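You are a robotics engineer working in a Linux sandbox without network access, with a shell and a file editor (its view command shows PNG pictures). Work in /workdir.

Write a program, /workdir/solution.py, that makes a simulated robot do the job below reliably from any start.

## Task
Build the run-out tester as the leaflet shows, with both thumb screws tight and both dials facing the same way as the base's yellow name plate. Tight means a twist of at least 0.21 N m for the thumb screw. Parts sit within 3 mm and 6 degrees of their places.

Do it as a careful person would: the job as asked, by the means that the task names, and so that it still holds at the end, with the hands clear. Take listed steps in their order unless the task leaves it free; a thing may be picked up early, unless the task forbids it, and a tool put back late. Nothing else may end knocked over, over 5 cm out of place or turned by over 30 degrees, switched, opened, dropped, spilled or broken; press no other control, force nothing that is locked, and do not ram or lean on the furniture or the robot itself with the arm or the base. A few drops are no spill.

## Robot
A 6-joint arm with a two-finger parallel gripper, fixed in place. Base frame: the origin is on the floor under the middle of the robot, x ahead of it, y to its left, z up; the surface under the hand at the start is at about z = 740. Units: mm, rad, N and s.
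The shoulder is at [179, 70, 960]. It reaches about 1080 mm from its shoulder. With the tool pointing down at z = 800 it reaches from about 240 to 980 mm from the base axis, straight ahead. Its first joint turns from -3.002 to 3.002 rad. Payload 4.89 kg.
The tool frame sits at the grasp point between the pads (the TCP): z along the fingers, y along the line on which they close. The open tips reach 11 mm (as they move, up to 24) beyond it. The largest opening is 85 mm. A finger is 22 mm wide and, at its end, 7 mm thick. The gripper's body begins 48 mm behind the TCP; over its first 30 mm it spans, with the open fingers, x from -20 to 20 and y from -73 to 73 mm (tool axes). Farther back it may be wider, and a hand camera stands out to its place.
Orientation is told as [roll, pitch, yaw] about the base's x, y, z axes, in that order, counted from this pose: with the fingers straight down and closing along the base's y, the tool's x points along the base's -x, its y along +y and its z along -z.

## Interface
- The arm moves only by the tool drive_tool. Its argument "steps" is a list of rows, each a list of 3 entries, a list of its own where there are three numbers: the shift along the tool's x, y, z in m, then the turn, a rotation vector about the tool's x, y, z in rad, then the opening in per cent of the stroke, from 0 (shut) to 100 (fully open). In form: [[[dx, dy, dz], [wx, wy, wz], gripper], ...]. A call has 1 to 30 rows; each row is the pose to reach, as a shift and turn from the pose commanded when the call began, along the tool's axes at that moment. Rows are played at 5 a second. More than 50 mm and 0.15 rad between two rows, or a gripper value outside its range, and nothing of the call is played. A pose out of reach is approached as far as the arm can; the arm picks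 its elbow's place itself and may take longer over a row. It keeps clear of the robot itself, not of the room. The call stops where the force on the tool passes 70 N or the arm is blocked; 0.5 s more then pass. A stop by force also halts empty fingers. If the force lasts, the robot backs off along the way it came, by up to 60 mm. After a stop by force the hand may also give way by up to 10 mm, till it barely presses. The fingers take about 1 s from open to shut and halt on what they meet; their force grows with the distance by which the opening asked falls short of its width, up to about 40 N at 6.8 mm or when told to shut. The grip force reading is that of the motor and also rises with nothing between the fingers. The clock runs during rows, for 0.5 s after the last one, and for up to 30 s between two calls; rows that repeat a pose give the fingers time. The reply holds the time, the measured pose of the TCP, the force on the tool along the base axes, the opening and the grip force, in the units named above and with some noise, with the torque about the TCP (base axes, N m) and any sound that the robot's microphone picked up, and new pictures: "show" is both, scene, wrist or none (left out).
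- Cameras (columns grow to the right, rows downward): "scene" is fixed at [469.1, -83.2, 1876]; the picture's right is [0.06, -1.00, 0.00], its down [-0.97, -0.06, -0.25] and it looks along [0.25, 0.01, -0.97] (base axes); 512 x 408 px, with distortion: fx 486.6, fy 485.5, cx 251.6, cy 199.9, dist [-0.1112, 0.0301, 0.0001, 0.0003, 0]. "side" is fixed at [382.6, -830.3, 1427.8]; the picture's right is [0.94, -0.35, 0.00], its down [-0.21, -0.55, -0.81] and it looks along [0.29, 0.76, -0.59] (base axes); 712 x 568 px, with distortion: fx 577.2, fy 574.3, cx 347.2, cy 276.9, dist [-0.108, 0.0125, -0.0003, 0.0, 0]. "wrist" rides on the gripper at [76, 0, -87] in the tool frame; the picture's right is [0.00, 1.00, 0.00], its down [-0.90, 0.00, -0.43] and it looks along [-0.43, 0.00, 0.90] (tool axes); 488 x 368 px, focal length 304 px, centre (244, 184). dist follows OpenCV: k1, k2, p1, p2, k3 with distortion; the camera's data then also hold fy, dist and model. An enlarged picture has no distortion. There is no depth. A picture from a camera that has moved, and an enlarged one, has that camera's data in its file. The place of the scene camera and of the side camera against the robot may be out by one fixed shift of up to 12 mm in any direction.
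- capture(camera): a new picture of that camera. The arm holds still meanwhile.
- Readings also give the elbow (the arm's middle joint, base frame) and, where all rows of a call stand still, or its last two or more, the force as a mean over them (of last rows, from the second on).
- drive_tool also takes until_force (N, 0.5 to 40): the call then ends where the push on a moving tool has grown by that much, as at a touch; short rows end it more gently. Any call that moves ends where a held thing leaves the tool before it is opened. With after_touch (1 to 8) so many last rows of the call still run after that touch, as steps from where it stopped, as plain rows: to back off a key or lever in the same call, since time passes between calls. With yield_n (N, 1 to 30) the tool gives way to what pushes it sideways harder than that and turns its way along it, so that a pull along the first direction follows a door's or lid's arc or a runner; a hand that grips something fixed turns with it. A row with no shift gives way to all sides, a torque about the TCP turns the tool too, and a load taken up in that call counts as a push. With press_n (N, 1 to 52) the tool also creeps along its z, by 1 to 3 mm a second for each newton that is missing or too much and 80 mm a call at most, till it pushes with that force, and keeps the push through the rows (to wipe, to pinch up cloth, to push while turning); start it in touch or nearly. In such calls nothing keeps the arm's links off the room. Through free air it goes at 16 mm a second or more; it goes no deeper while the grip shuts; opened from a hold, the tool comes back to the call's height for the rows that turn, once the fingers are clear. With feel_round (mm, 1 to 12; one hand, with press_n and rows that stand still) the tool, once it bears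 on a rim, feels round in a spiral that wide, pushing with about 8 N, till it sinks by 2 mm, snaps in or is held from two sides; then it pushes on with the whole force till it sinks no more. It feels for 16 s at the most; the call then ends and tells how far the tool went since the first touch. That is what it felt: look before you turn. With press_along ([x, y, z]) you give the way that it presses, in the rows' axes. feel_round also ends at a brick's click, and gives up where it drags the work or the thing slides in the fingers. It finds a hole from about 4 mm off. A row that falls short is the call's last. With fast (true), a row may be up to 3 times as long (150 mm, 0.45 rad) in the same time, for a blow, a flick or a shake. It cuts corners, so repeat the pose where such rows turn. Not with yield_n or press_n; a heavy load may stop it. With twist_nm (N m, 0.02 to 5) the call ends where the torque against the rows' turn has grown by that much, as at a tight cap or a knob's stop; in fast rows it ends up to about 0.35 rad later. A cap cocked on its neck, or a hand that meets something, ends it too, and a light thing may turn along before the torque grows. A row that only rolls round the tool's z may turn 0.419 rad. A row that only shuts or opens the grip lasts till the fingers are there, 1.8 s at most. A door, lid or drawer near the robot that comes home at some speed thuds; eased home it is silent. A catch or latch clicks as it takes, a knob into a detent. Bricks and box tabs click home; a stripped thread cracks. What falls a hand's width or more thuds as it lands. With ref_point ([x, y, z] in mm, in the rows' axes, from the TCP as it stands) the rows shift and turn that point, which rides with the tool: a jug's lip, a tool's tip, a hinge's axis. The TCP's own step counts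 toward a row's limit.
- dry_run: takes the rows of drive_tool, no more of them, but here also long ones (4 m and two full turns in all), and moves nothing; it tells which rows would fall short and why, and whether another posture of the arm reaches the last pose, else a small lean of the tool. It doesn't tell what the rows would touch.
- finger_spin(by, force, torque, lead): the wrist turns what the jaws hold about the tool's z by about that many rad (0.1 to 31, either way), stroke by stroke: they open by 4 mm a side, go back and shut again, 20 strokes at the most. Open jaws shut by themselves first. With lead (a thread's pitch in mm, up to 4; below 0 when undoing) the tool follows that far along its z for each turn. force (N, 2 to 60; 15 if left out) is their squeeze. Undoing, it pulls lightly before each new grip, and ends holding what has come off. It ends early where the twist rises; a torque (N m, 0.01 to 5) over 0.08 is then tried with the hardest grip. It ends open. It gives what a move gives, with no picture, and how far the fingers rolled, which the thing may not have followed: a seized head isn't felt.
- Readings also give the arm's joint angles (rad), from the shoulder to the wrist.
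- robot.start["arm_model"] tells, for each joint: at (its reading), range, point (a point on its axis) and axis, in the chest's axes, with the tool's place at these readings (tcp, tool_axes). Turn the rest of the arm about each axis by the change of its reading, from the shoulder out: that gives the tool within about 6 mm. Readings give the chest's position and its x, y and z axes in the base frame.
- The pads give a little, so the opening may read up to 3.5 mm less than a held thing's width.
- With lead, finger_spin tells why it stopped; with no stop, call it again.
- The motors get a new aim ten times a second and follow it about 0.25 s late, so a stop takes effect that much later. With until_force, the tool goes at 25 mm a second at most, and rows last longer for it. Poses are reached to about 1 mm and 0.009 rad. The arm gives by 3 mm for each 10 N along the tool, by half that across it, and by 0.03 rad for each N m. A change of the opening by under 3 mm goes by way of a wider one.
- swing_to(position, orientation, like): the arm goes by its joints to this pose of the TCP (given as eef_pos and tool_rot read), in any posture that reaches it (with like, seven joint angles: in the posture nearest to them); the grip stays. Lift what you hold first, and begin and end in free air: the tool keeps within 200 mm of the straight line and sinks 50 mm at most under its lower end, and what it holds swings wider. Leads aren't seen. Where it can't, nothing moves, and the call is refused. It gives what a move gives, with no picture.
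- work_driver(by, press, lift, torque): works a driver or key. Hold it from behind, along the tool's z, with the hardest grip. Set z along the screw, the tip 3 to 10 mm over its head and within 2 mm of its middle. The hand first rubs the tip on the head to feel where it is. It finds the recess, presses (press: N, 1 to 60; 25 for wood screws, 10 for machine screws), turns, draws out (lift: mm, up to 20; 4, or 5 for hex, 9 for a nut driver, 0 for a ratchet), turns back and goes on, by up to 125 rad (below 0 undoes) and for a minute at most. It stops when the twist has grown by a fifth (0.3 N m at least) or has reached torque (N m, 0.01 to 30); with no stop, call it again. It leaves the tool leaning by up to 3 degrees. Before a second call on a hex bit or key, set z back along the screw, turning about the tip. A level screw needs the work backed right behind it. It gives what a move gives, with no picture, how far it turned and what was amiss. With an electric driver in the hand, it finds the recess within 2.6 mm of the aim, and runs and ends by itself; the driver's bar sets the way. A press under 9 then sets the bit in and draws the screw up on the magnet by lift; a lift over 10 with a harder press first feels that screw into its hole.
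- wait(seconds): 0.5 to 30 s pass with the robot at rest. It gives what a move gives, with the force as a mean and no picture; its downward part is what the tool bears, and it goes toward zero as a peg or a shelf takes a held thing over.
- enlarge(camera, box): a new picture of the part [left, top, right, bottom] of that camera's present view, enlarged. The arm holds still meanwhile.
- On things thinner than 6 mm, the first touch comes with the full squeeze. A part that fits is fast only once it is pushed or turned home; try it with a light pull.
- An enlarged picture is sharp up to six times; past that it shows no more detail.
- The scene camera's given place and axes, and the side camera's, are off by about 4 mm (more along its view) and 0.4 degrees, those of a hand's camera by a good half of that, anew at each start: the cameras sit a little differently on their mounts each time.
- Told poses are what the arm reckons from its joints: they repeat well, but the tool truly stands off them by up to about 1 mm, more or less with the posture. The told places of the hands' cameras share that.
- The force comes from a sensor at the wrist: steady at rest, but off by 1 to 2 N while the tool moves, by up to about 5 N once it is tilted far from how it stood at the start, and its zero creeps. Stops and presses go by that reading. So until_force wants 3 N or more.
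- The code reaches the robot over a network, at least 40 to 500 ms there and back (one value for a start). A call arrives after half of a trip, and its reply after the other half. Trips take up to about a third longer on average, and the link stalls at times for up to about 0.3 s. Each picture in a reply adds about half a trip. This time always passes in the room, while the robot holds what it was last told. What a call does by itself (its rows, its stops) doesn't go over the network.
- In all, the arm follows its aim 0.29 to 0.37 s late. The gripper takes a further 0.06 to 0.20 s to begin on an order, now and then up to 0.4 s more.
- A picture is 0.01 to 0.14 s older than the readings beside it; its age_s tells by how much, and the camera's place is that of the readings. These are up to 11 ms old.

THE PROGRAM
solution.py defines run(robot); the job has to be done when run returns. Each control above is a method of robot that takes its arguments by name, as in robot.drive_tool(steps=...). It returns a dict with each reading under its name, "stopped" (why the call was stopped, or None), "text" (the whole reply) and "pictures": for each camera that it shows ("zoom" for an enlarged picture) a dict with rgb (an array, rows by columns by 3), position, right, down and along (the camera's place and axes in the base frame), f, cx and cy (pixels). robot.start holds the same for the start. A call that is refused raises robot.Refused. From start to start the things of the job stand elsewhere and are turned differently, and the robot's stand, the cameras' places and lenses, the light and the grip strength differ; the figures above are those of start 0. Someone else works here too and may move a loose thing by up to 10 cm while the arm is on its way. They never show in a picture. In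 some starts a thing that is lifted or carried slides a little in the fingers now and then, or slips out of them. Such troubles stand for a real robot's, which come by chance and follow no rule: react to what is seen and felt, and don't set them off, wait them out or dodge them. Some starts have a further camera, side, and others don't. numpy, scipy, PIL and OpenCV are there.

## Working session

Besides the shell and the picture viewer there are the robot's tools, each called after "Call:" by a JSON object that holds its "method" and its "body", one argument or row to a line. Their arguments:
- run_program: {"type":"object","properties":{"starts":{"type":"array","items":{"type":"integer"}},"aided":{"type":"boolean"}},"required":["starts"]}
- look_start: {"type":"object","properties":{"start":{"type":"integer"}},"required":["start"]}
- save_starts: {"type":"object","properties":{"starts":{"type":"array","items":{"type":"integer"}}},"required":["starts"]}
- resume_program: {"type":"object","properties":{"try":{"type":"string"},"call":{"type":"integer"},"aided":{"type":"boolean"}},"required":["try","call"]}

Start 0 reads:
time_s: 0.0
eef_pos: [374.9, -269.9, 1051.0]
tool_rot: [0.0, 0.0, 0.0]
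contact_force: [0.0, 0.0, 0.0]
ft_torque: [0.0, 0.0, 0.0]
width: 85.0
gripper_force: 0.1
joint angles: [-1.037, -0.215, 0.0, 1.997, 1.782, 1.571, -1.038]
elbow: [20.2, 81.9, 1374.8]
chest position: [-0.0, -0.0, 959.9]
chest axes: [[1.0, 0.0, 0.0], [0.0, 1.0, 0.0], [0.0, 0.0, 1.0]]
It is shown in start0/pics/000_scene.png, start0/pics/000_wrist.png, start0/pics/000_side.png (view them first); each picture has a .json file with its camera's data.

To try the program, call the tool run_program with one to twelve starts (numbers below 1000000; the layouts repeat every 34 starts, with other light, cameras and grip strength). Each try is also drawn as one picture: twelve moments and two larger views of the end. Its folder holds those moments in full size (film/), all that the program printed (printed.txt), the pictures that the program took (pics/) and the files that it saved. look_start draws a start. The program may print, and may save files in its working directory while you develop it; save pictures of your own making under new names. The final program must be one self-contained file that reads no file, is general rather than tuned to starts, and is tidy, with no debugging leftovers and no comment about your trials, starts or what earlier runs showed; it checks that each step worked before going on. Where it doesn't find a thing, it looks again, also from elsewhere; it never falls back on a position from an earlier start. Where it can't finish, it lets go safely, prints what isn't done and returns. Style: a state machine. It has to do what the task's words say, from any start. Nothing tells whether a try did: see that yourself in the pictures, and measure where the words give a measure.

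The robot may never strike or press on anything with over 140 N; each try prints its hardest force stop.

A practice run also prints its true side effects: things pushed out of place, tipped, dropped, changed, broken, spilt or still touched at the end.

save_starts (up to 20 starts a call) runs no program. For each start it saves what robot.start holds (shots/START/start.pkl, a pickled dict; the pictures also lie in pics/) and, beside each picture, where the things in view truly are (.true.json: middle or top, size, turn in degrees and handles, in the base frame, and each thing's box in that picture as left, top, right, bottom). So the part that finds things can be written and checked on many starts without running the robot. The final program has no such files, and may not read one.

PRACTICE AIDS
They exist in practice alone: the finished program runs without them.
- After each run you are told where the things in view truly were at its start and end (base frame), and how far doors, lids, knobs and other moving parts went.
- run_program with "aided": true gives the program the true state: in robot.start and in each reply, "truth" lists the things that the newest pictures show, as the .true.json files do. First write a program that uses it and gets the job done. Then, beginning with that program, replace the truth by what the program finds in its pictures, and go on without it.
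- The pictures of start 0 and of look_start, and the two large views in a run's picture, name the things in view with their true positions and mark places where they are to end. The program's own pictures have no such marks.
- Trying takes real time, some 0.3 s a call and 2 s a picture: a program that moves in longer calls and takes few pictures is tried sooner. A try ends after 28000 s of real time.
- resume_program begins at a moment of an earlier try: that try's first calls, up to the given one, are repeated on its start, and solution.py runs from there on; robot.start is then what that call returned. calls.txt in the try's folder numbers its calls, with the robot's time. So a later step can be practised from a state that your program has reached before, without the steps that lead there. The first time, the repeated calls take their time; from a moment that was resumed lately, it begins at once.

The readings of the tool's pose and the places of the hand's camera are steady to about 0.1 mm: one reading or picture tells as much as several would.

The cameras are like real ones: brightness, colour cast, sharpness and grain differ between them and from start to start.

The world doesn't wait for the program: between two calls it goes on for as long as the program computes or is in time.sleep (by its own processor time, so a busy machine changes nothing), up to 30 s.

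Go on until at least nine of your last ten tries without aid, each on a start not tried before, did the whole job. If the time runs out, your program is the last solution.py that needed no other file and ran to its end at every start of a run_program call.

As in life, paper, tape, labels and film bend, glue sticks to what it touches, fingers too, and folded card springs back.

```bash
cd /workdir; ls -laR . | head -50; cat start0/pics/*.json; nproc; python3 -c "import cv2,scipy,numpy,sys;print(cv2.__version__,scipy.__version__,numpy.__version__,sys.version)"
```

```text
.:
total 16
drwxr-xr-x  4 agent agent 4096 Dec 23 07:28 .
drwxr-xr-x 22 root  root  4096 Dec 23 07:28 ..
drwxr-xr-x  2 agent agent 4096 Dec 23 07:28 pics
drwxr-xr-x  3 agent agent 4096 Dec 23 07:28 start0

./pics:
total 8
drwxr-xr-x 2 agent agent 4096 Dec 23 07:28 .
drwxr-xr-x 4 agent agent 4096 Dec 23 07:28 ..

./start0:
total 12
drwxr-xr-x 3 agent agent 4096 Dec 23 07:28 .
drwxr-xr-x 4 agent agent 4096 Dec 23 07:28 ..
drwxr-xr-x 2 agent agent 4096 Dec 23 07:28 pics

./start0/pics:
total 1204
drwxr-xr-x 2 agent agent   4096 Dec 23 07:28 .
drwxr-xr-x 3 agent agent   4096 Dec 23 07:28 ..
-rw-r--r-- 1 agent agent    273 Jan  1  1970 000_scene.json
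-rw-r--r-- 1 agent agent 299731 Jan  1  1970 000_scene.png
-rw-r--r-- 1 agent agent    272 Jan  1  1970 000_side.json
-rw-r--r-- 1 agent agent 640604 Jan  1  1970 000_side.png
-rw-r--r-- 1 agent agent    194 Jan  1  1970 000_wrist.json
-rw-r--r-- 1 agent agent 265545 Jan  1  1970 000_wrist.png
{"position": [469.1, -83.2, 1876.0], "right": [0.0591, -0.9983, 0.0], "down": [-0.9673, -0.0572, -0.2472], "along": [0.2468, 0.0146, -0.969], "f": 486.6, "cx": 251.6, "cy": 199.9, "fy": 485.5, "dist": [-0.1112, 0.0301, 0.0001, 0.0003, 0], "model": "radial", "age_s": 0.107}{"position": [382.6, -830.3, 1427.8], "right": [0.9353, -0.3539, 0.0], "down": [-0.2086, -0.5514, -0.8078], "along": [0.2858, 0.7555, -0.5895], "f": 577.2, "cx": 347.2, "cy": 276.9, "fy": 574.3, "dist": [-0.108, 0.0125, -0.0003, 0.0, 0], "model": "radial", "age_s": 0.122}{"position": [300.2, -269.1, 1137.8], "right": [0.0002, 1.0, 0.0007], "down": [0.9021, -0.0005, 0.4315], "along": [0.4315, 0.0005, -0.9021], "f": 304.1, "cx": 244.0, "cy": 184.0, "age_s": 0.035}2
4.12.0 1.16.1 2.3.5 3.13.15 (main, Aug  5 2026, 12:25:43) [GCC 15.3.0]
```

View /workdir/start0/pics/000_scene.png

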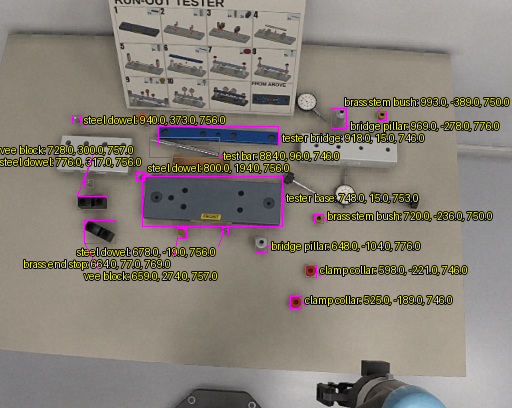

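View /workdir/start0/pics/000_wrist.png

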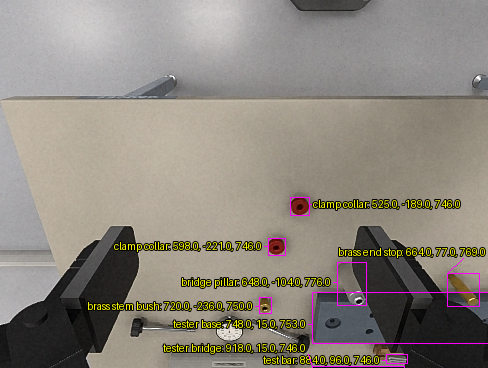

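View /workdir/start0/pics/000_side.png

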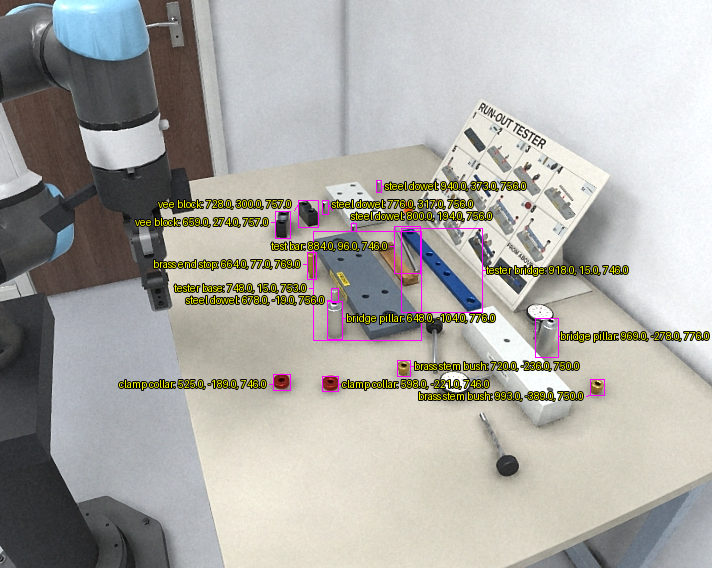

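Call:
{"method": "save_starts", "body": {
  "starts": [0,1,2,3,4,5,6,7,8,9,10,11,12,13,14,15,16,17,18,19]
}}

```text
shots/0: start.pkl, pics/000_scene.true.json, pics/000_wrist.true.json, pics/000_side.true.json
shots/1: start.pkl, pics/000_scene.true.json, pics/000_wrist.true.json, pics/000_side.true.json
shots/2: start.pkl, pics/000_scene.true.json, pics/000_wrist.true.json, pics/000_side.true.json
shots/3: start.pkl, pics/000_scene.true.json, pics/000_wrist.true.json, pics/000_side.true.json
shots/4: start.pkl, pics/000_scene.true.json, pics/000_wrist.true.json, pics/000_side.true.json
shots/5: start.pkl, pics/000_scene.true.json, pics/000_wrist.true.json, pics/000_side.true.json
shots/6: start.pkl, pics/000_scene.true.json, pics/000_wrist.true.json, pics/000_side.true.json
shots/7: start.pkl, pics/000_scene.true.json, pics/000_wrist.true.json, pics/000_side.true.json
shots/8: start.pkl, pics/000_scene.true.json, pics/000_wrist.true.json, pics/000_side.true.json
shots/9: start.pkl, pics/000_scene.true.json, pics/000_wrist.true.json, pics/000_side.true.json
shots/10: start.pkl, pics/000_scene.true.json, pics/000_wrist.true.json, pics/000_side.true.json
shots/11: start.pkl, pics/000_scene.true.json, pics/000_wrist.true.json, pics/000_side.true.json
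shots/12: start.pkl, pics/000_scene.true.json, pics/000_wrist.true.json, pics/000_side.true.json
shots/13: start.pkl, pics/000_scene.true.json, pics/000_wrist.true.json, pics/000_side.true.json
shots/14: start.pkl, pics/000_scene.true.json, pics/000_wrist.true.json, pics/000_side.true.json
shots/15: start.pkl, pics/000_scene.true.json, pics/000_wrist.true.json, pics/000_side.true.json
shots/16: start.pkl, pics/000_scene.true.json, pics/000_wrist.true.json, pics/000_side.true.json
shots/17: start.pkl, pics/000_scene.true.json, pics/000_wrist.true.json, pics/000_side.true.json
shots/18: start.pkl, pics/000_scene.true.json, pics/000_wrist.true.json, pics/000_side.true.json
shots/19: start.pkl, pics/000_scene.true.json, pics/000_wrist.true.json, pics/000_side.true.json
```

```bash
cd /workdir; cat > solution.py <<'E'
import numpy as np
from PIL import Image
def run(robot):
    print({k:v for k,v in robot.start.items() if k not in('pictures',)})
    def z(cam,box,name):
        r=robot.enlarge(camera=cam,box=box)
        p=r['pictures']['zoom']
        Image.fromarray(p['rgb']).save(name+'.png')
        print(name,p['rgb'].shape,{k:v for k,v in p.items() if k!='rgb'}, r['time_s'])
    z('scene',[105,0,310,120],'leaf')
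    z('scene',[110,0,210,60],'leafa')
    z('scene',[205,0,305,60],'leafb')
    z('scene',[115,45,215,115],'leafc')
    z('scene',[205,45,305,115],'leafd')
    z('scene',[130,110,300,250],'base')
    z('scene',[280,80,420,230],'right')
    z('scene',[40,100,160,250],'left')
    z('side',[420,90,620,320],'leafs')
    z('side',[400,280,620,490],'rights')
    z('side',[260,170,490,350],'bases')
E
```

```text
(no output)
```

Call:
{"method": "run_program", "body": {
  "starts": [0],
  "aided": true
}}

```text
start 0: the program crashed; ended at 0 s after 1 calls; force stops 0; side effects: none; picture: runs/002_start0/film.png
truly, at the start (base frame, mm): tester base middle [748.0, 15.0, 753.0], turned -90.0 degrees; steel dowel middle [776.0, 317.0, 756.0], turned -162.0 degrees; steel dowel middle [800.0, 194.0, 756.0], turned 164.0 degrees; steel dowel middle [940.0, 373.0, 756.0], turned 96.0 degrees; steel dowel middle [678.0, -19.0, 756.0], turned -100.0 degrees; brass end stop middle [664.0, 77.0, 769.0], turned -165.0 degrees; vee block middle [659.0, 274.0, 757.0], turned 157.0 degrees; vee block middle [728.0, 300.0, 757.0], turned -175.0 degrees; test bar middle [884.0, 96.0, 746.0], turned 79.0 degrees; bridge pillar middle [648.0, -104.0, 776.0], turned -114.0 degrees; bridge pillar middle [969.0, -278.0, 776.0], turned -151.0 degrees; tester bridge middle [918.0, 15.0, 746.0], turned -90.0 degrees; clamp collar middle [525.0, -189.0, 746.0], turned -108.0 degrees; clamp collar middle [598.0, -221.0, 746.0], turned 40.0 degrees; brass stem bush middle [720.0, -236.0, 750.0], turned -70.0 degrees; brass stem bush middle [993.0, -389.0, 750.0], turned -60.0 degrees
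truly, at the end (base frame, mm): tester base middle [748.0, 15.0, 753.0], turned -90.0 degrees; steel dowel middle [776.0, 317.0, 756.0], turned -162.0 degrees; steel dowel middle [800.0, 194.0, 756.0], turned 164.0 degrees; steel dowel middle [940.0, 373.0, 756.0], turned 96.0 degrees; steel dowel middle [678.0, -19.0, 756.0], turned -100.0 degrees; brass end stop middle [664.0, 77.0, 769.0], turned -165.0 degrees; vee block middle [659.0, 274.0, 757.0], turned 157.0 degrees; vee block middle [728.0, 300.0, 757.0], turned -175.0 degrees; test bar middle [884.0, 96.0, 746.0], turned 79.0 degrees; bridge pillar middle [648.0, -104.0, 776.0], turned -114.0 degrees; bridge pillar middle [969.0, -278.0, 776.0], turned -151.0 degrees; tester bridge middle [918.0, 15.0, 746.0], turned -90.0 degrees; clamp collar middle [525.0, -189.0, 746.0], turned -108.0 degrees; clamp collar middle [598.0, -221.0, 746.0], turned 40.0 degrees; brass stem bush middle [720.0, -236.0, 750.0], turned -70.0 degrees; brass stem bush middle [993.0, -389.0, 750.0], turned -60.0 degrees
p_z': [740.0, 774.0]}, {'name': 'test bar', 'centre': [884.0, 96.0, 746.0], 'size': [176.0, 12.0, 12.0], 'yaw': 79.0, 'tilt': 158, 'foot_top_z': [738.0, 754.0]}, {'name': 'bridge pillar', 'centre': [648.0, -104.0, 776.0], 'size': [26.0, 26.0, 73.0], 'yaw': -114.0, 'tilt': 0, 'foot_top_z': [740.0, 813.0]}, {'name': 'bridge pillar', 'centre': [969.0, -278.0, 776.0], 'size': [26.0, 26.0, 73.0], 'yaw': -151.0, 'tilt': 0, 'foot_top_z': [740.0, 813.0]}, {'name': 'tester bridge', 'centre': [918.0, 15.0, 746.0], 'size': [296.0, 30.0, 12.0], 'yaw': -90.0, 'tilt': 0, 'foot_top_z': [740.0, 752.0]}, {'name': 'clamp collar', 'centre': [525.0, -189.0, 746.0], 'size': [26.0, 26.0, 13.0], 'yaw': -108.0, 'tilt': 0, 'foot_top_z': [740.0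, 753.0]}, {'name': 'clamp collar', 'centre': [598.0, -221.0, 746.0], 'size': [26.0, 26.0, 13.0], 'yaw': 40.0, 'tilt': 0, 'foot_top_z': [740.0, 753.0]}, {'name': 'brass stem bush', 'centre': [720.0, -236.0, 750.0], 'size': [20.0, 20.0, 20.0], 'yaw': -70.0, 'tilt': 0, 'foot_top_z': [740.0, 760.0]}, {'name': 'brass stem bush', 'centre': [993.0, -389.0, 750.0], 'size': [20.0, 20.0, 20.0], 'yaw': -60.0, 'tilt': 0, 'foot_top_z': [740.0, 760.0]}], 'arm_model': {'at': [-1.03742, -0.21537, 0.0, 1.99735, 1.78181, 1.57062, -1.03795], 'range': [[-2.96706, 2.96706], [-1.65806, 1.95477], [0.0, 0.0], [0.03491, 2.86234], [-1.15192, 4.76475], [-2.96706, 2.96706], [-3.05433, 3.05433]], 'point': [[60.0, 0.0, 0.0], [178.8, 70.2, 0.0], [178.8, 70.2, 0.0], [19.9, 81.7, 415.2], [214.8, -248.3, 333.0], [324.1, -183.7, 333.0], [375.0, -269.8, 233.0]], 'axis': [[0.0, 0.0, 1.0], [0.8611, 0.5085, 0.0], [0.0, 0.0, 0.0], [0.8611, 0.5085, 0.0], [-0.8611, -0.5085, 0.0], [-0.5085, 0.8611, 0.0001], [0.0001, 0.0002, -1.0]], 'slides': [False, False, False, False, False, False, False], 'tcp': [375.0, -269.8, 91.0], 'tool_axes': [[-1.0, -0.0006, -0.0001], [-0.0006, 1.0, 0.0002], [0.0001, 0.0002, -1.0]]}}
Traceback (most recent call last):
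  File "solution.py", line 10, in run
    z('scene',[105,0,310,120],'leaf')
    ~^^^^^^^^^^^^^^^^^^^^^^^^^^^^^^^^
  File "solution.py", line 9, in z
    print(name,p['rgb'].shape,{k:v for k,v in p.items() if k!='rgb'}, r['time_s'])
                                                                      ~^^^^^^^^^^
KeyError: 'time_s'
```

```bash
cd /workdir; ls -R runs; cat runs/002_start0/printed.txt | head -c 6000; cat shots/0/pics/000_scene.true.json; python3 -c "
import pickle
s=pickle.load(open('shots/0/start.pkl','rb'))
print(s.keys()); print(s['text'])"
```

```text
runs:
002_start0

runs/002_start0:
calls.txt
film
film.png
leaf.png
pics
printed.txt
solution.py

runs/002_start0/film:
00_0s.png
01_0s.png
02_0s.png
03_0s.png
04_0s.png
05_0s.png
06_0s.png
07_0s.png
08_0s.png
09_0s.png
10_0s.png
11_0s.png

runs/002_start0/pics:
000_scene.json
000_scene.png
000_side.json
000_side.png
000_wrist.json
000_wrist.png
001_zoom.json
001_zoom.png
{'stopped': None, 'text': 'time_s: 0.0\neef_pos: [374.9, -269.9, 1051.0]\ntool_rot: [0.0, 0.0, 0.0]\ncontact_force: [0.0, 0.0, 0.0]\nft_torque: [0.0, 0.0, 0.0]\nwidth: 85.0\ngripper_force: 0.1\njoint angles: [-1.037, -0.215, 0.0, 1.997, 1.782, 1.571, -1.038]\nelbow: [20.2, 81.9, 1374.8]\nchest position: [-0.0, -0.0, 959.9]\nchest axes: [[1.0, 0.0, 0.0], [0.0, 1.0, 0.0], [0.0, 0.0, 1.0]]', 'time_s': 0.0, 'eef_pos': [374.9, -269.9, 1051.0], 'tool_rot': [0.0, 0.0, 0.0], 'contact_force': [0.0, 0.0, 0.0], 'ft_torque': [0.0, 0.0, 0.0], 'width': 85.0, 'gripper_force': 0.1, 'joint angles': [-1.037, -0.215, 0.0, 1.997, 1.782, 1.571, -1.038], 'elbow': [20.2, 81.9, 1374.8], 'chest position': [-0.0, -0.0, 959.9], 'chest axes': [[1.0, 0.0, 0.0], [0.0, 1.0, 0.0], [0.0, 0.0, 1.0]], 'truth': [{'name': 'tester base', 'centre': [748.0, 15.0, 753.0], 'size':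 [320.0, 100.0, 27.0], 'yaw': -90.0, 'tilt': 0, 'foot_top_z': [740.0, 767.0]}, {'name': 'steel dowel', 'centre': [776.0, 317.0, 756.0], 'size': [12.0, 12.0, 32.0], 'yaw': -162.0, 'tilt': 0, 'foot_top_z': [740.0, 772.0]}, {'name': 'steel dowel', 'centre': [800.0, 194.0, 756.0], 'size': [12.0, 12.0, 32.0], 'yaw': 164.0, 'tilt': 0, 'foot_top_z': [740.0, 772.0]}, {'name': 'steel dowel', 'centre': [940.0, 373.0, 756.0], 'size': [12.0, 12.0, 32.0], 'yaw': 96.0, 'tilt': 0, 'foot_top_z': [740.0, 772.0]}, {'name': 'steel dowel', 'centre': [678.0, -19.0, 756.0], 'size': [12.0, 12.0, 32.0], 'yaw': -100.0, 'tilt': 0, 'foot_top_z': [740.0, 772.0]}, {'name': 'brass end stop', 'centre': [664.0, 77.0, 769.0], 'size': [16.0, 16.0, 58.0], 'yaw': -165.0, 'tilt': 0, 'foot_top_z': [740.0, 798.0]}, {'name': 'vee block', 'centre': [659.0, 274.0, 757.0], 'size': [24.0, 62.0, 34.0], 'yaw': 157.0, 'tilt': 0, 'foot_top_z': [740.0, 774.0]}, {'name': 'vee block', 'centre': [728.0, 300.0, 757.0], 'size': [24.0, 62.0, 34.0], 'yaw': -175.0, 'tilt': 0, 'foot_top_z': [740.0, 774.0]}, {'name': 'test bar', 'centre': [884.0, 96.0, 746.0], 'size': [176.0, 12.0, 12.0], 'yaw': 79.0, 'tilt': 158, 'foot_top_z': [738.0, 754.0]}, {'name': 'bridge pillar', 'centre': [648.0, -104.0, 776.0], 'size': [26.0, 26.0, 73.0], 'yaw': -114.0, 'tilt': 0, 'foot_top_z': [740.0, 813.0]}, {'name': 'bridge pillar', 'centre': [969.0, -278.0, 776.0], 'size': [26.0, 26.0, 73.0], 'yaw': -151.0, 'tilt': 0, 'foot_top_z': [740.0, 813.0]}, {'name': 'tester bridge', 'centre': [918.0, 15.0, 746.0], 'size': [296.0, 30.0, 12.0], 'yaw': -90.0, 'tilt': 0, 'foot_top_z': [740.0, 752.0]}, {'name': 'clamp collar', 'centre': [525.0, -189.0, 746.0], 'size': [26.0, 26.0, 13.0], 'yaw': -108.0, 'tilt': 0, 'foot_top_z': [740.0, 753.0]}, {'name': 'clamp collar',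 'centre': [598.0, -221.0, 746.0], 'size': [26.0, 26.0, 13.0], 'yaw': 40.0, 'tilt': 0, 'foot_top_z': [740.0, 753.0]}, {'name': 'brass stem bush', 'centre': [720.0, -236.0, 750.0], 'size': [20.0, 20.0, 20.0], 'yaw': -70.0, 'tilt': 0, 'foot_top_z': [740.0, 760.0]}, {'name': 'brass stem bush', 'centre': [993.0, -389.0, 750.0], 'size': [20.0, 20.0, 20.0], 'yaw': -60.0, 'tilt': 0, 'foot_top_z': [740.0, 760.0]}], 'arm_model': {'at': [-1.03742, -0.21537, 0.0, 1.99735, 1.78181, 1.57062, -1.03795], 'range': [[-2.96706, 2.96706], [-1.65806, 1.95477], [0.0, 0.0], [0.03491, 2.86234], [-1.15192, 4.76475], [-2.96706, 2.96706], [-3.05433, 3.05433]], 'point': [[60.0, 0.0, 0.0], [178.8, 70.2, 0.0], [178.8, 70.2, 0.0], [19.9, 81.7, 415.2], [214.8, -248.3, 333.0], [324.1, -183.7, 333.0], [375.0, -269.8, 233.0]], 'axis': [[0.0, 0.0, 1.0], [0.8611, 0.5085, 0.0], [0.0, 0.0, 0.0], [0.8611, 0.5085, 0.0], [-0.8611, -0.5085, 0.0], [-0.5085, 0.8611, 0.0001], [0.0001, 0.0002, -1.0]], 'slides': [False, False, False, False, False, False, False], 'tcp': [375.0, -269.8, 91.0], 'tool_axes': [[-1.0, -0.0006, -0.0001], [-0.0006, 1.0, 0.0002], [0.0001, 0.0002, -1.0]]}}
Traceback (most recent call last):
  File "solution.py", line 10, in run
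    z('scene',[105,0,310,120],'leaf')
    ~^^^^^^^^^^^^^^^^^^^^^^^^^^^^^^^^
  File "solution.py", line 9, in z
    print(name,p['rgb'].shape,{k:v for k,v in p.items() if k!='rgb'}, r['time_s'])
                                                                      ~^^^^^^^^^^
KeyError: 'time_s'
{"time_s": 0.0, "things": [{"name": "tester base", "centre": [748.0, 15.0, 753.0], "size": [320.0, 100.0, 27.0], "yaw": -90.0, "tilt": 0, "foot_top_z": [740.0, 767.0], "box": [142, 176, 282, 226]}, {"name": "steel dowel", "centre": [776.0, 317.0, 756.0], "size": [12.0, 12.0, 32.0], "yaw": -162.0, "tilt": 0, "foot_top_z": [740.0, 772.0], "box": [84, 179, 93, 187]}, {"name": "steel dowel", "centre": [800.0, 194.0, 756.0], "size": [12.0, 12.0, 32.0], "yaw": 164.0, "tilt": 0, "foot_top_z": [740.0, 772.0], "box": [136, 172, 144, 180]}, {"name": "steel dowel", "centre": [940.0, 373.0, 756.0], "size": [12.0, 12.0, 32.0], "yaw": 96.0, "tilt": 0, "foot_top_z": [740.0, 772.0], "box": [72, 115, 80, 123]}, {"name": "steel dowel", "centre": [678.0, -19.0, 756.0], "size": [12.0, 12.0, 32.0], "yaw": -100.0, "tilt": 0, "foot_top_z": [740.0, 772.0], "box": [222, 227, 228, 235]}, {"name": "brass end stop", "centre": [664.0, 77.0, 769.0], "size": [16.0, 16.0, 58.0], "yaw": -165.0, "tilt": 0, "foot_top_z": [740.0, 798.0], "box": [177, 228, 186, 238]}, {"name": "vee block", "centre": [659.0, 274.0, 757.0], "size": [24.0, 62.0, 34.0], "yaw": 157.0, "tilt": 0, "foot_top_z": [740.0, 774.0], "box": [84, 220, 115, 243]}, {"name": "vee block", "centre": [728.0, 300.0, 757.0], "size": [24.0, 62.0, 34.0], "yaw": -175.0, "tilt": 0, "foot_top_z": [740.0, 774.0], "box": [77, 196, 107, 209]}, {"name": "test bar", "centre": [884.0, 96.0, 746.0], "size": [176.0, 12.0, 12.0], "yaw": 79.0, "tilt": 158, "foot_top_z": [738.0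, 754.0], "box": [149, 137, 219, 157]}, {"name": "bridge pillar", "centre": [648.0, -104.0, 776.0], "size": [26.0, 26.0, 73.0], "yaw": -114.0, "tilt": 0, "foot_top_z": [740.0, 813.0], "box": [255, 237, 267, 252]}, {"name": "bridge pillar", "centre": [969.0, -278.0, 776.0], "size": [26.0, 26.0, 73.0], "yaw": -151.0, "tilt": 0, "foot_top_z": [740.0, 813.0], "box": [331, 108, 346, 128]}, {"name": "tester bridge", "centre": [918.0, 15.0, 746.0], "size": [296.0, 30.0, 12.0], "yaw": -90.0, "tilt": 0, "foot_top_z": [740.0, 752.0], "box": [158, 126, 278, 145]}, {"name": "clamp collar", "centre": [525.0, -189.0, 746.0], "size": [26.0, 26.0, 13.0], "yaw": -108.0, "tilt": 0, "foot_top_z": [740.0, 753.0], "box": [290, 296, 301, 308]}, {"name": "clamp collar", "centre": [598.0, -221.0, 746.0], "size": [26.0, 26.0, 13.0], "yaw": 40.0, "tilt": 0, "foot_top_z": [740.0, 753.0], "box": [305, 265, 316, 277]}, {"name": "brass stem bush", "centre": [720.0, -236.0, 750.0], "size": [20.0, 20.0, 20.0], "yaw": -70.0, "tilt": 0, "foot_top_z": [740.0, 760.0], "box": [314, 214, 323, 223]}, {"name": "brass stem bush", "centre": [993.0, -389.0, 750.0], "size": [20.0, 20.0, 20.0], "yaw": -60.0, "tilt": 0, "foot_top_z": [740.0, 760.0], "box": [377, 111, 386, 120]}]}dict_keys(['stopped', 'text', 'time_s', 'eef_pos', 'tool_rot', 'contact_force', 'ft_torque', 'width', 'gripper_force', 'joint angles', 'elbow', 'chest position', 'chest axes', 'pictures', 'arm_model'])
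time_s: 0.0
eef_pos: [374.9, -269.9, 1051.0]
tool_rot: [0.0, 0.0, 0.0]
contact_force: [0.0, 0.0, 0.0]
ft_torque: [0.0, 0.0, 0.0]
width: 85.0
gripper_force: 0.1
joint angles: [-1.037, -0.215, 0.0, 1.997, 1.782, 1.571, -1.038]
elbow: [20.2, 81.9, 1374.8]
chest position: [-0.0, -0.0, 959.9]
chest axes: [[1.0, 0.0, 0.0], [0.0, 1.0, 0.0], [0.0, 0.0, 1.0]]
```

```bash
cd /workdir; sed -i "s/, r\['time_s'\])/, r.keys(), r['text'])/; /robot.start.items/d" solution.py
```

```text
(no output)
```

Call:
{"method": "run_program", "body": {
  "starts": [0],
  "aided": true
}}

```text
start 0: the program ran to its end; ended at 5 s after 11 calls; force stops 0; side effects: none; picture: runs/003_start0/film.png
truly, at the start (base frame, mm): tester base middle [748.0, 15.0, 753.0], turned -90.0 degrees; steel dowel middle [776.0, 317.0, 756.0], turned -162.0 degrees; steel dowel middle [800.0, 194.0, 756.0], turned 164.0 degrees; steel dowel middle [940.0, 373.0, 756.0], turned 96.0 degrees; steel dowel middle [678.0, -19.0, 756.0], turned -100.0 degrees; brass end stop middle [664.0, 77.0, 769.0], turned -165.0 degrees; vee block middle [659.0, 274.0, 757.0], turned 157.0 degrees; vee block middle [728.0, 300.0, 757.0], turned -175.0 degrees; test bar middle [884.0, 96.0, 746.0], turned 79.0 degrees; bridge pillar middle [648.0, -104.0, 776.0], turned -114.0 degrees; bridge pillar middle [969.0, -278.0, 776.0], turned -151.0 degrees; tester bridge middle [918.0, 15.0, 746.0], turned -90.0 degrees; clamp collar middle [525.0, -189.0, 746.0], turned -108.0 degrees; clamp collar middle [598.0, -221.0, 746.0], turned 40.0 degrees; brass stem bush middle [720.0, -236.0, 750.0], turned -70.0 degrees; brass stem bush middle [993.0, -389.0, 750.0], turned -60.0 degrees
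truly, at the end (base frame, mm): tester base middle [748.0, 15.0, 753.0], turned -90.0 degrees; steel dowel middle [776.0, 317.0, 756.0], turned -162.0 degrees; steel dowel middle [800.0, 194.0, 756.0], turned 164.0 degrees; steel dowel middle [940.0, 373.0, 756.0], turned 96.0 degrees; steel dowel middle [678.0, -19.0, 756.0], turned -100.0 degrees; brass end stop middle [664.0, 77.0, 769.0], turned -165.0 degrees; vee block middle [659.0, 274.0, 757.0], turned 157.0 degrees; vee block middle [728.0, 300.0, 757.0], turned -175.0 degrees; test bar middle [884.0, 96.0, 746.0], turned 79.0 degrees; bridge pillar middle [648.0, -104.0, 776.0], turned -114.0 degrees; bridge pillar middle [969.0, -278.0, 776.0], turned -151.0 degrees; tester bridge middle [918.0, 15.0, 746.0], turned -90.0 degrees; clamp collar middle [525.0, -189.0, 746.0], turned -108.0 degrees; clamp collar middle [598.0, -221.0, 746.0], turned 40.0 degrees; brass stem bush middle [720.0, -236.0, 750.0], turned -70.0 degrees; brass stem bush middle [993.0, -389.0, 750.0], turned -60.0 degrees
x and cy of its own', 'truth', 'pictures']) 5.06 times; it has an f, cx and cy of its own
base (410, 512, 3) {'position': array([ 469.1,  -83.2, 1876. ]), 'right': array([ 0.0591, -0.9983,  0.    ]), 'down': array([-0.9673, -0.0572, -0.2472]), 'along': array([ 0.2468,  0.0146, -0.969 ]), 'f': 1406.8, 'cx': 363.3, 'cy': 263.2, 'age_s': 0.062} dict_keys(['stopped', 'text', '2.89 times; it has an f, cx and cy of its own', 'truth', 'pictures']) 2.89 times; it has an f, cx and cy of its own
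right (410, 512, 3) {'position': array([ 469.1,  -83.2, 1876. ]), 'right': array([ 0.0591, -0.9983,  0.    ]), 'down': array([-0.9673, -0.0572, -0.2472]), 'along': array([ 0.2468,  0.0146, -0.969 ]), 'f': 1301.0, 'cx': -11.7, 'cy': 327.7, 'age_s': 0.065} dict_keys(['stopped', 'text', '2.67 times; it has an f, cx and cy of its own', 'truth', 'pictures']) 2.67 times; it has an f, cx and cy of its own
left (410, 512, 3) {'position': array([ 469.1,  -83.2, 1876. ]), 'right': array([ 0.0591, -0.9983,  0.    ]), 'down': array([-0.9673, -0.0572, -0.2472]), 'along': array([ 0.2468,  0.0146, -0.969 ]), 'f': 1293.1, 'cx': 666.8, 'cy': 272.9, 'age_s': 0.124} dict_keys(['stopped', 'text', '2.66 times; it has an f, cx and cy of its own', 'truth', 'pictures']) 2.66 times; it has an f, cx and cy of its own
leafs (571, 712, 3) {'position': array([ 382.6, -830.3, 1427.8]), 'right': array([ 0.9353, -0.3539,  0.    ]), 'down': array([-0.2086, -0.5514, -0.8078]), 'along': array([ 0.2858,  0.7555, -0.5895]), 'f': 1376.4, 'cx': -68.7, 'cy': 464.6, 'age_s': 0.116} dict_keys(['stopped', 'text', '2.38 times; it has an f, cx and cy of its own', 'truth', 'pictures']) 2.38 times; it has an f, cx and cy of its own
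rights (571, 712, 3) {'position': array([ 382.6, -830.3, 1427.8]), 'right': array([ 0.9353, -0.3539,  0.    ]), 'down': array([-0.2086, -0.5514, -0.8078]), 'along': array([ 0.2858,  0.7555, -0.5895]), 'f': 1496.2, 'cx': -81.2, 'cy': -8.2, 'age_s': 0.075} dict_keys(['stopped', 'text', '2.59 times; it has an f, cx and cy of its own', 'truth', 'pictures']) 2.59 times; it has an f, cx and cy of its own
bases (571, 712, 3) {'position': array([ 382.6, -830.3, 1427.8]), 'right': array([ 0.9353, -0.3539,  0.    ]), 'down': array([-0.2086, -0.5514, -0.8078]), 'along': array([ 0.2858,  0.7555, -0.5895]), 'f': 1771.7, 'cx': 269.1, 'cy': 338.2, 'age_s': 0.075} dict_keys(['stopped', 'text', '3.07 times; it has an f, cx and cy of its own', 'truth', 'pictures']) 3.07 times; it has an f, cx and cy of its own
```

View /workdir/runs/003_start0/leafs.png

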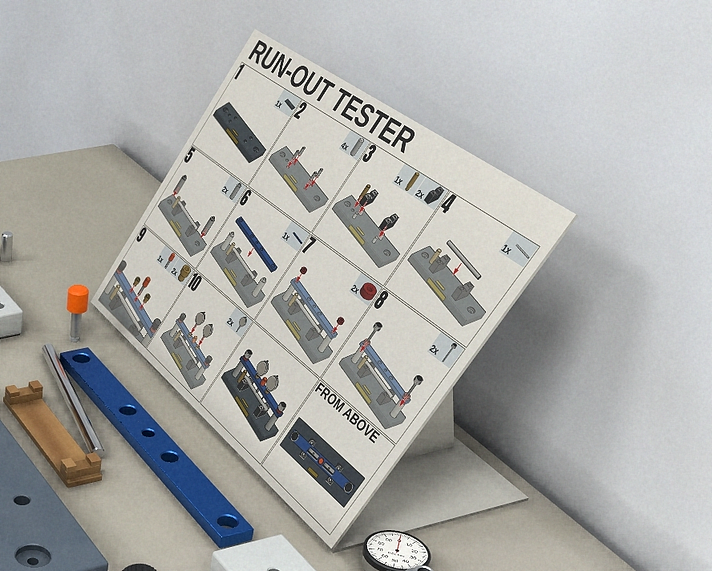

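View /workdir/runs/003_start0/rights.png

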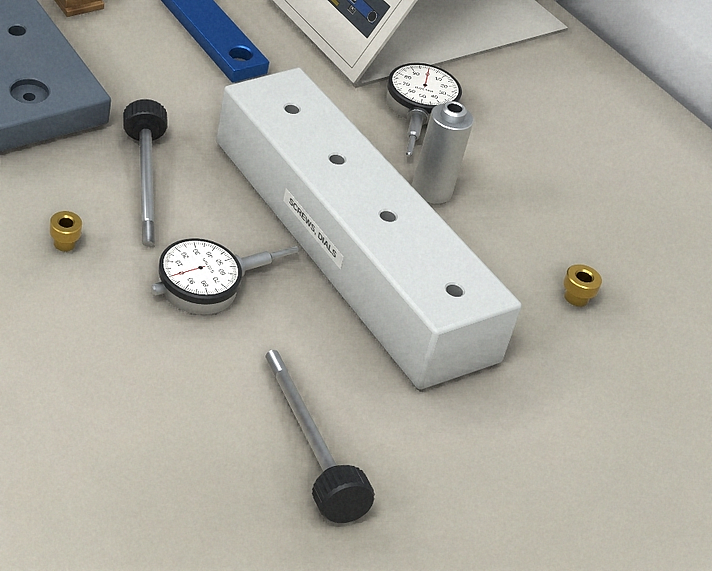

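View /workdir/runs/003_start0/bases.png

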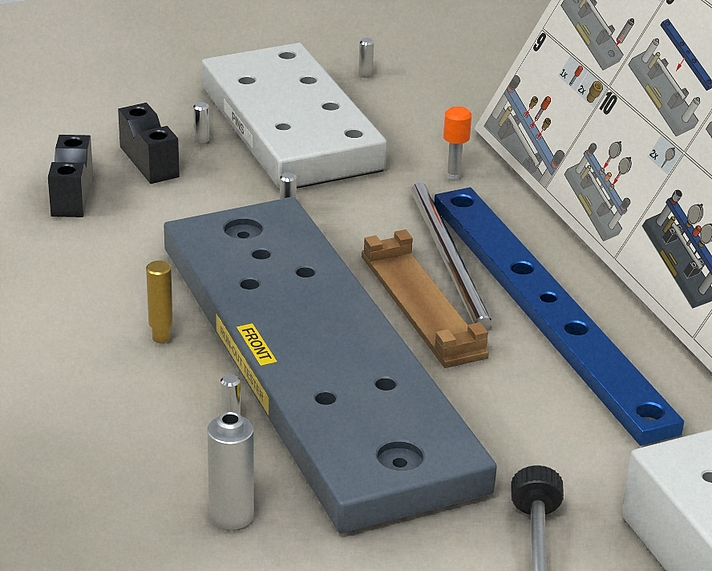

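View /workdir/runs/003_start0/film.png

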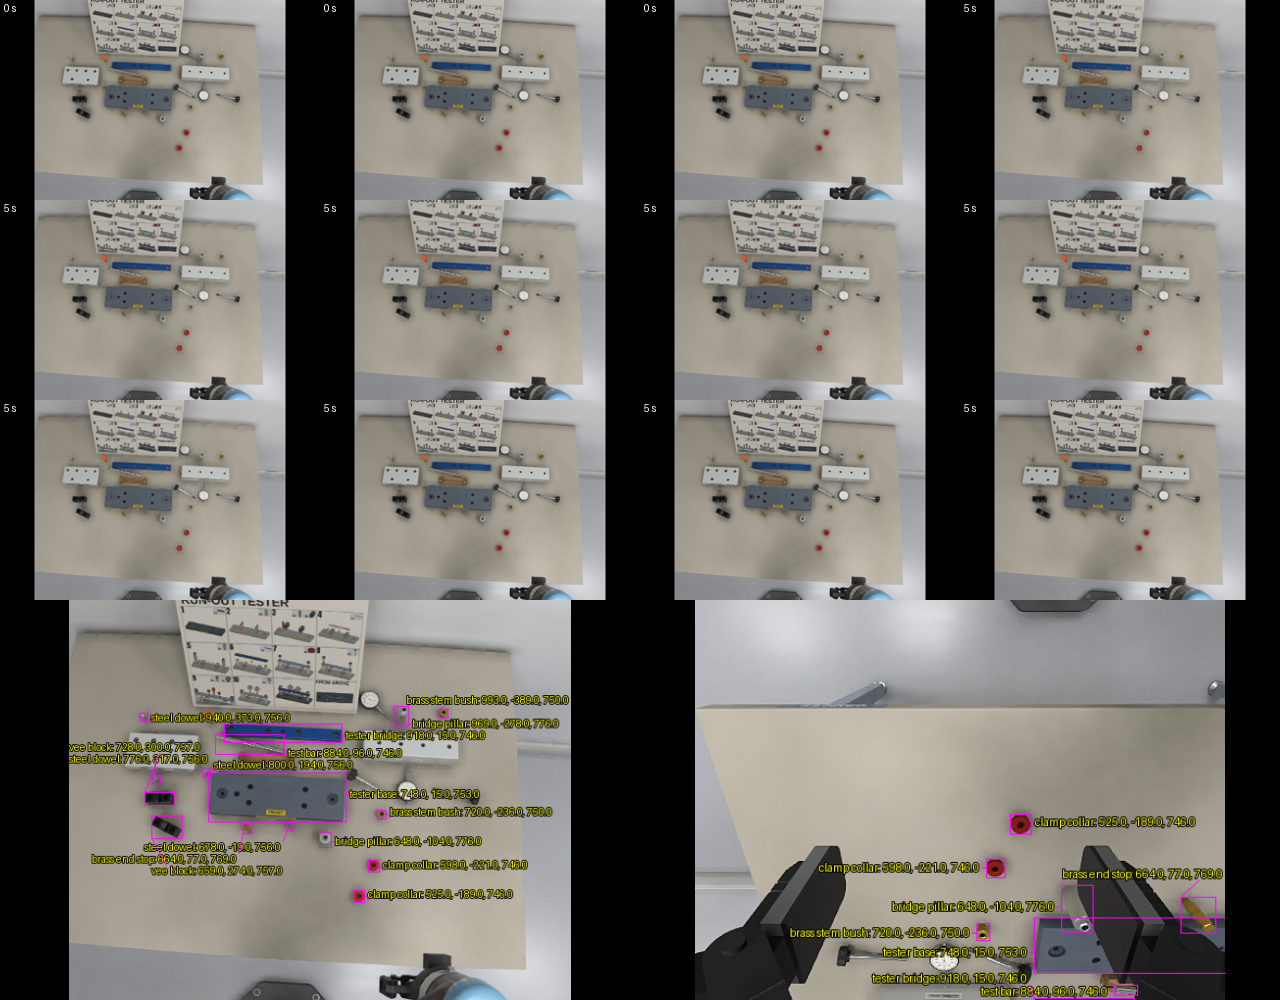

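```bash
cd /workdir/runs/003_start0; python3 -c "
from PIL import Image
ims=[Image.open(n+'.png') for n in ['leafa','leafb','leafc','leafd']]
W=Image.new('RGB',(1024,820))
for i,m in enumerate(ims): W.paste(m,((i%2)*512,(i//2)*410))
W.save('/tmp/a.png')
ims=[Image.open(n+'.png') for n in ['leaf','base','left','right']]
W=Image.new('RGB',(1024,820))
for i,m in enumerate(ims): W.paste(m,((i%2)*512,(i//2)*410))
W.save('/tmp/b.png')"
```

```text
(no output)
```

View /tmp/a.png

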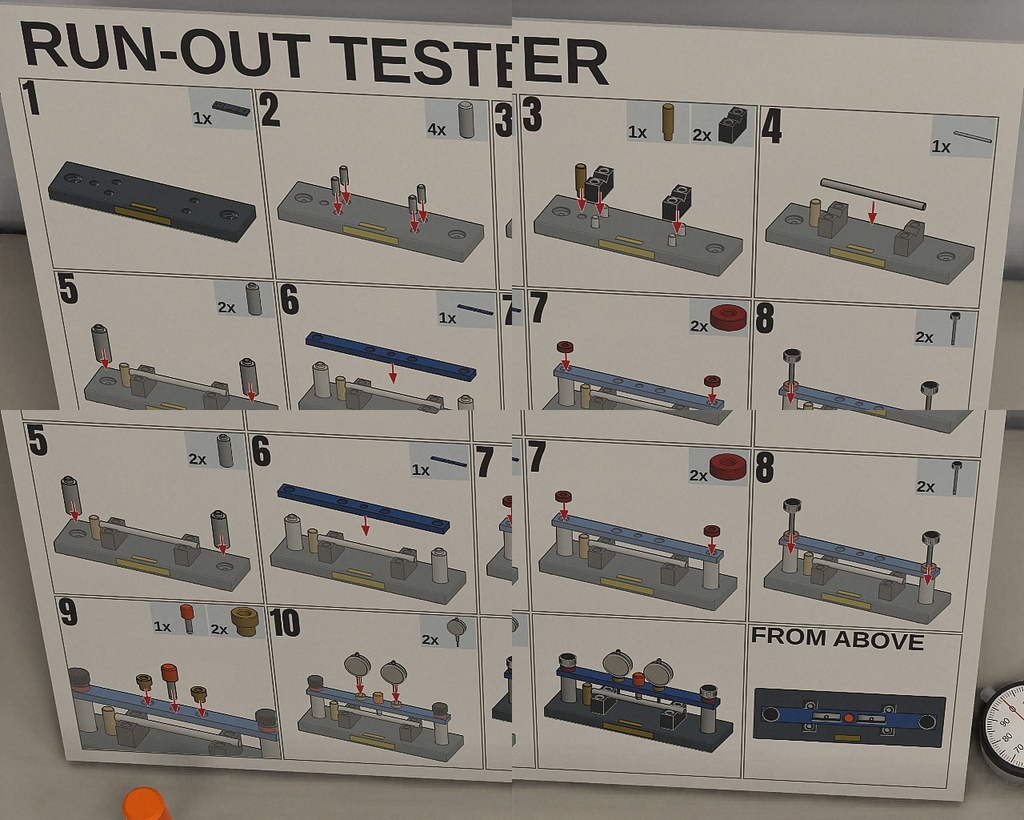

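View /tmp/b.png

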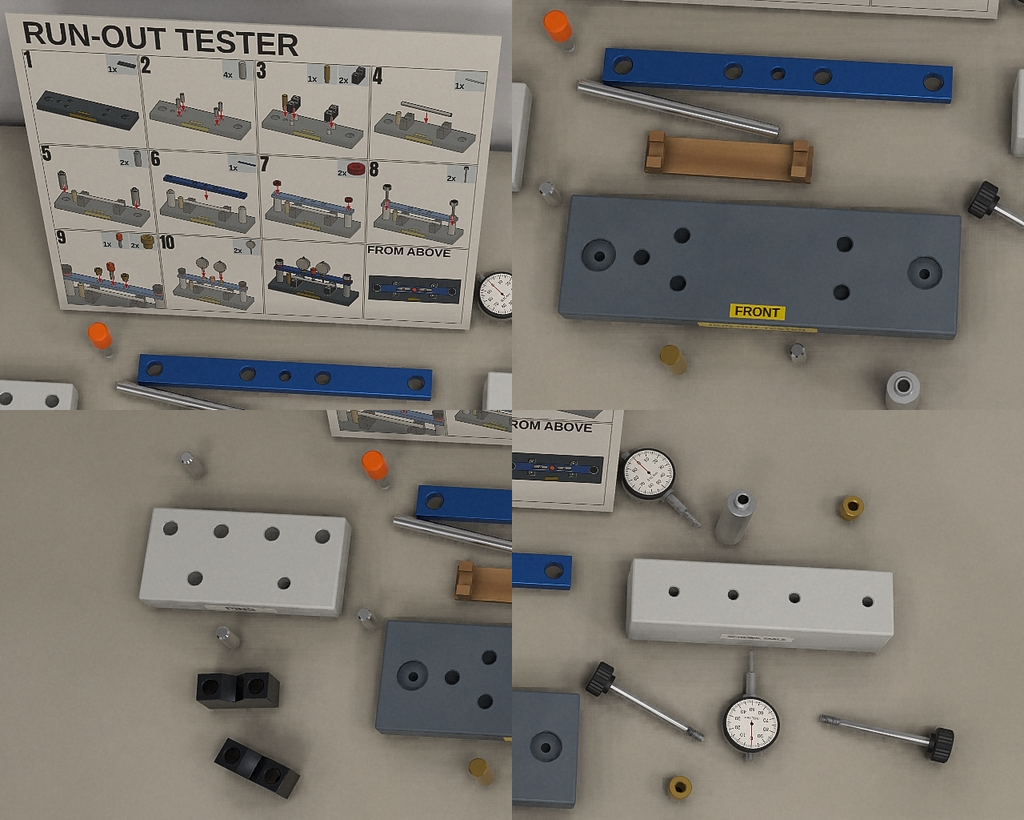

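```bash
cd /workdir; python3 -c "
import pickle,json,numpy as np
from PIL import Image
for part in range(2):
  W=Image.new('RGB',(512*3,408*3))
  for i in range(9):
    s=pickle.load(open(f'shots/{i+1+part*9}/start.pkl','rb'))
    W.paste(Image.fromarray(s['pictures']['scene']['rgb']),((i%3)*512,(i//3)*408))
  W.save(f'/tmp/m{part}.png')
for i in range(20):
    s=pickle.load(open(f'shots/{i}/start.pkl','rb'))
    t=json.load(open(f'shots/{i}/pics/000_scene.true.json'))['things']
    p=s['pictures']
    print(i,s['eef_pos'],s['tool_rot'],s['chest position'],list(p),p['scene']['position'],p['scene']['along'],p['scene']['f'],p['scene']['rgb'].shape,p['wrist']['f'],p['wrist']['rgb'].shape,len(t),t[0]['centre'],t[0]['yaw'],t[0]['size'])
"
```

```text
0 [374.9, -269.9, 1051.0] [0.0, 0.0, 0.0] [-0.0, -0.0, 959.9] ['scene', 'wrist', 'side'] [ 469.1  -83.2 1876. ] [ 0.2468  0.0146 -0.969 ] 486.6 (408, 512, 3) 304.1 (368, 488, 3) 16 [748.0, 15.0, 753.0] -90.0 [320.0, 100.0, 27.0]
1 [558.8, 123.7, 1083.5] [0.0, 0.0, -0.001] [-0.1, -0.1, 959.9] ['scene', 'wrist', 'side'] [ 425.7 -238.6 1923. ] [ 0.2619  0.0576 -0.9634] 442.2 (408, 512, 3) 304.1 (368, 488, 3) 16 [748.0, -85.0, 753.0] -90.0 [320.0, 100.0, 27.0]
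2 [481.8, -308.6, 991.6] [0.0, 0.0, 0.0] [-0.1, 0.1, 959.8] ['scene', 'wrist', 'side'] [ 265.  -404.  2174.4] [ 0.3204  0.2266 -0.9198] 495.2 (408, 512, 3) 304.1 (368, 488, 3) 16 [600.0, -55.0, 753.0] -142.0 [320.0, 100.0, 27.0]
3 [544.6, -173.2, 985.1] [0.0, 0.0, 0.0] [0.0, 0.0, 959.8] ['scene', 'wrist', 'side'] [ 791.6  -57.3 1877.9] [-0.1335  0.0306 -0.9906] 372.5 (408, 512, 3) 304.1 (368, 488, 3) 16 [695.0, 59.0, 753.0] -89.0 [320.0, 100.0, 27.0]
4 [404.5, 201.2, 1035.0] [-0.002, 0.0, 0.0] [-0.1, -0.1, 960.0] ['scene', 'wrist', 'side'] [ 340.6 -225.5 1826.4] [ 0.2985  0.1179 -0.9471] 344.0 (408, 512, 3) 304.1 (368, 488, 3) 16 [636.0, -99.0, 753.0] -88.0 [320.0, 100.0, 27.0]
5 [445.4, -33.5, 1021.5] [0.002, 0.0, 0.0] [-0.2, -0.0, 959.9] ['scene', 'wrist', 'side'] [ 333.6   92.8 2142.2] [ 0.2082 -0.1152 -0.9713] 495.2 (408, 512, 3) 304.1 (368, 488, 3) 16 [703.0, -118.0, 753.0] -88.0 [320.0, 100.0, 27.0]
6 [439.0, -280.2, 1090.6] [0.0, 0.0, 0.0] [-0.0, 0.1, 960.1] ['scene', 'wrist', 'side'] [ 352.7 -287.8 1887.9] [ 0.2472  0.0561 -0.9673] 424.7 (408, 512, 3) 304.1 (368, 488, 3) 16 [486.0, -84.0, 753.0] 138.0 [320.0, 100.0, 27.0]
7 [373.7, -296.8, 996.8] [0.0, 0.0, 0.0] [0.1, 0.2, 960.0] ['scene', 'wrist', 'side'] [ 319.5 -318.9 2099.9] [ 0.2646  0.1772 -0.9479] 495.2 (408, 512, 3) 304.1 (368, 488, 3) 16 [690.0, 7.0, 753.0] -90.0 [320.0, 100.0, 27.0]
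8 [570.7, 170.5, 1073.7] [0.0, 0.0, -0.002] [-0.0, 0.0, 959.9] ['scene', 'wrist', 'side'] [ 549.9 -237.5 1886.9] [ 0.2143  0.139  -0.9668] 432.7 (408, 512, 3) 304.1 (368, 488, 3) 16 [798.0, 15.0, 753.0] -90.0 [320.0, 100.0, 27.0]
9 [551.9, 137.8, 993.7] [0.0, 0.002, -0.004] [-0.1, -0.0, 959.9] ['scene', 'wrist', 'side'] [ 725.1   33.2 1828.1] [-0.0531 -0.0857 -0.9949] 355.7 (408, 512, 3) 304.1 (368, 488, 3) 16 [463.0, -21.0, 753.0] -157.0 [320.0, 100.0, 27.0]
10 [366.1, -256.2, 1034.2] [-0.002, 0.0, 0.0] [-0.1, 0.1, 960.0] ['scene', 'wrist', 'side'] [ 452.6 -129.7 1872.8] [ 0.248   0.1249 -0.9607] 408.2 (408, 512, 3) 304.1 (368, 488, 3) 16 [760.0, 18.0, 753.0] -88.0 [320.0, 100.0, 27.0]
11 [404.4, -269.0, 1023.7] [-0.002, 0.0, -0.002] [0.0, -0.1, 959.9] ['scene', 'wrist', 'side'] [ 491.6  120.9 1829.7] [ 0.2205 -0.1345 -0.9661] 405.2 (408, 512, 3) 304.1 (368, 488, 3) 16 [713.0, -77.0, 753.0] -91.0 [320.0, 100.0, 27.0]
12 [266.0, -347.9, 989.7] [-0.002, -0.002, -0.002] [0.2, -0.0, 959.9] ['scene', 'wrist', 'side'] [ 597.9 -272.9 1960. ] [-0.0042  0.0803 -0.9968] 372.2 (408, 512, 3) 304.1 (368, 488, 3) 16 [529.0, -55.0, 753.0] -179.0 [320.0, 100.0, 27.0]
13 [428.7, 254.6, 987.2] [0.0, 0.0, 0.0] [-0.1, -0.0, 960.0] ['scene', 'wrist', 'side'] [ 357.1 -214.1 1878.3] [ 0.3016  0.1537 -0.941 ] 404.4 (408, 512, 3) 304.1 (368, 488, 3) 16 [537.0, -3.0, 753.0] 141.0 [320.0, 100.0, 27.0]
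14 [344.9, 272.1, 1029.0] [0.0, 0.0, 0.0] [-0.0, -0.0, 960.0] ['scene', 'wrist', 'side'] [ 340.8  137.1 1818.6] [ 0.329  -0.1816 -0.9267] 374.2 (408, 512, 3) 304.1 (368, 488, 3) 16 [614.0, 10.0, 753.0] 178.0 [320.0, 100.0, 27.0]
15 [560.4, -8.4, 1036.9] [0.0, 0.0, 0.0] [0.1, 0.1, 960.2] ['scene', 'wrist', 'side'] [ 353.  -362.5 2175.2] [ 0.2178  0.2604 -0.9406] 495.2 (408, 512, 3) 304.1 (368, 488, 3) 16 [652.0, 10.0, 753.0] -110.0 [320.0, 100.0, 27.0]
16 [451.9, -421.0, 1092.9] [-0.002, 0.0, 0.0] [0.0, 0.2, 959.9] ['scene', 'wrist', 'side'] [ 523.6 -212.2 1867.7] [ 0.2142  0.0631 -0.9747] 403.5 (408, 512, 3) 304.1 (368, 488, 3) 16 [645.0, -84.0, 753.0] 2.0 [320.0, 100.0, 27.0]
17 [624.5, -19.9, 1050.9] [-0.002, 0.0, 0.0] [-0.0, 0.1, 960.2] ['scene', 'wrist', 'side'] [ 210.    42.6 2171. ] [ 0.3019  0.0026 -0.9533] 495.2 (408, 512, 3) 304.1 (368, 488, 3) 16 [696.0, 92.0, 753.0] -85.0 [320.0, 100.0, 27.0]
18 [556.9, 63.0, 1072.5] [-0.002, 0.0, 0.0] [0.1, 0.2, 960.1] ['scene', 'wrist', 'side'] [ 473.8 -364.9 1910.4] [ 0.2698  0.2261 -0.936 ] 375.9 (408, 512, 3) 304.1 (368, 488, 3) 16 [597.0, 6.0, 753.0] 146.0 [320.0, 100.0, 27.0]
19 [534.1, -304.9, 1032.7] [-0.002, 0.0, 0.0] [-0.0, 0.0, 960.2] ['scene', 'wrist', 'side'] [ 454.5  130.7 1846.4] [ 0.2116 -0.1122 -0.9709] 415.1 (408, 512, 3) 304.1 (368, 488, 3) 16 [739.0, 2.0, 753.0] -90.0 [320.0, 100.0, 27.0]
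```

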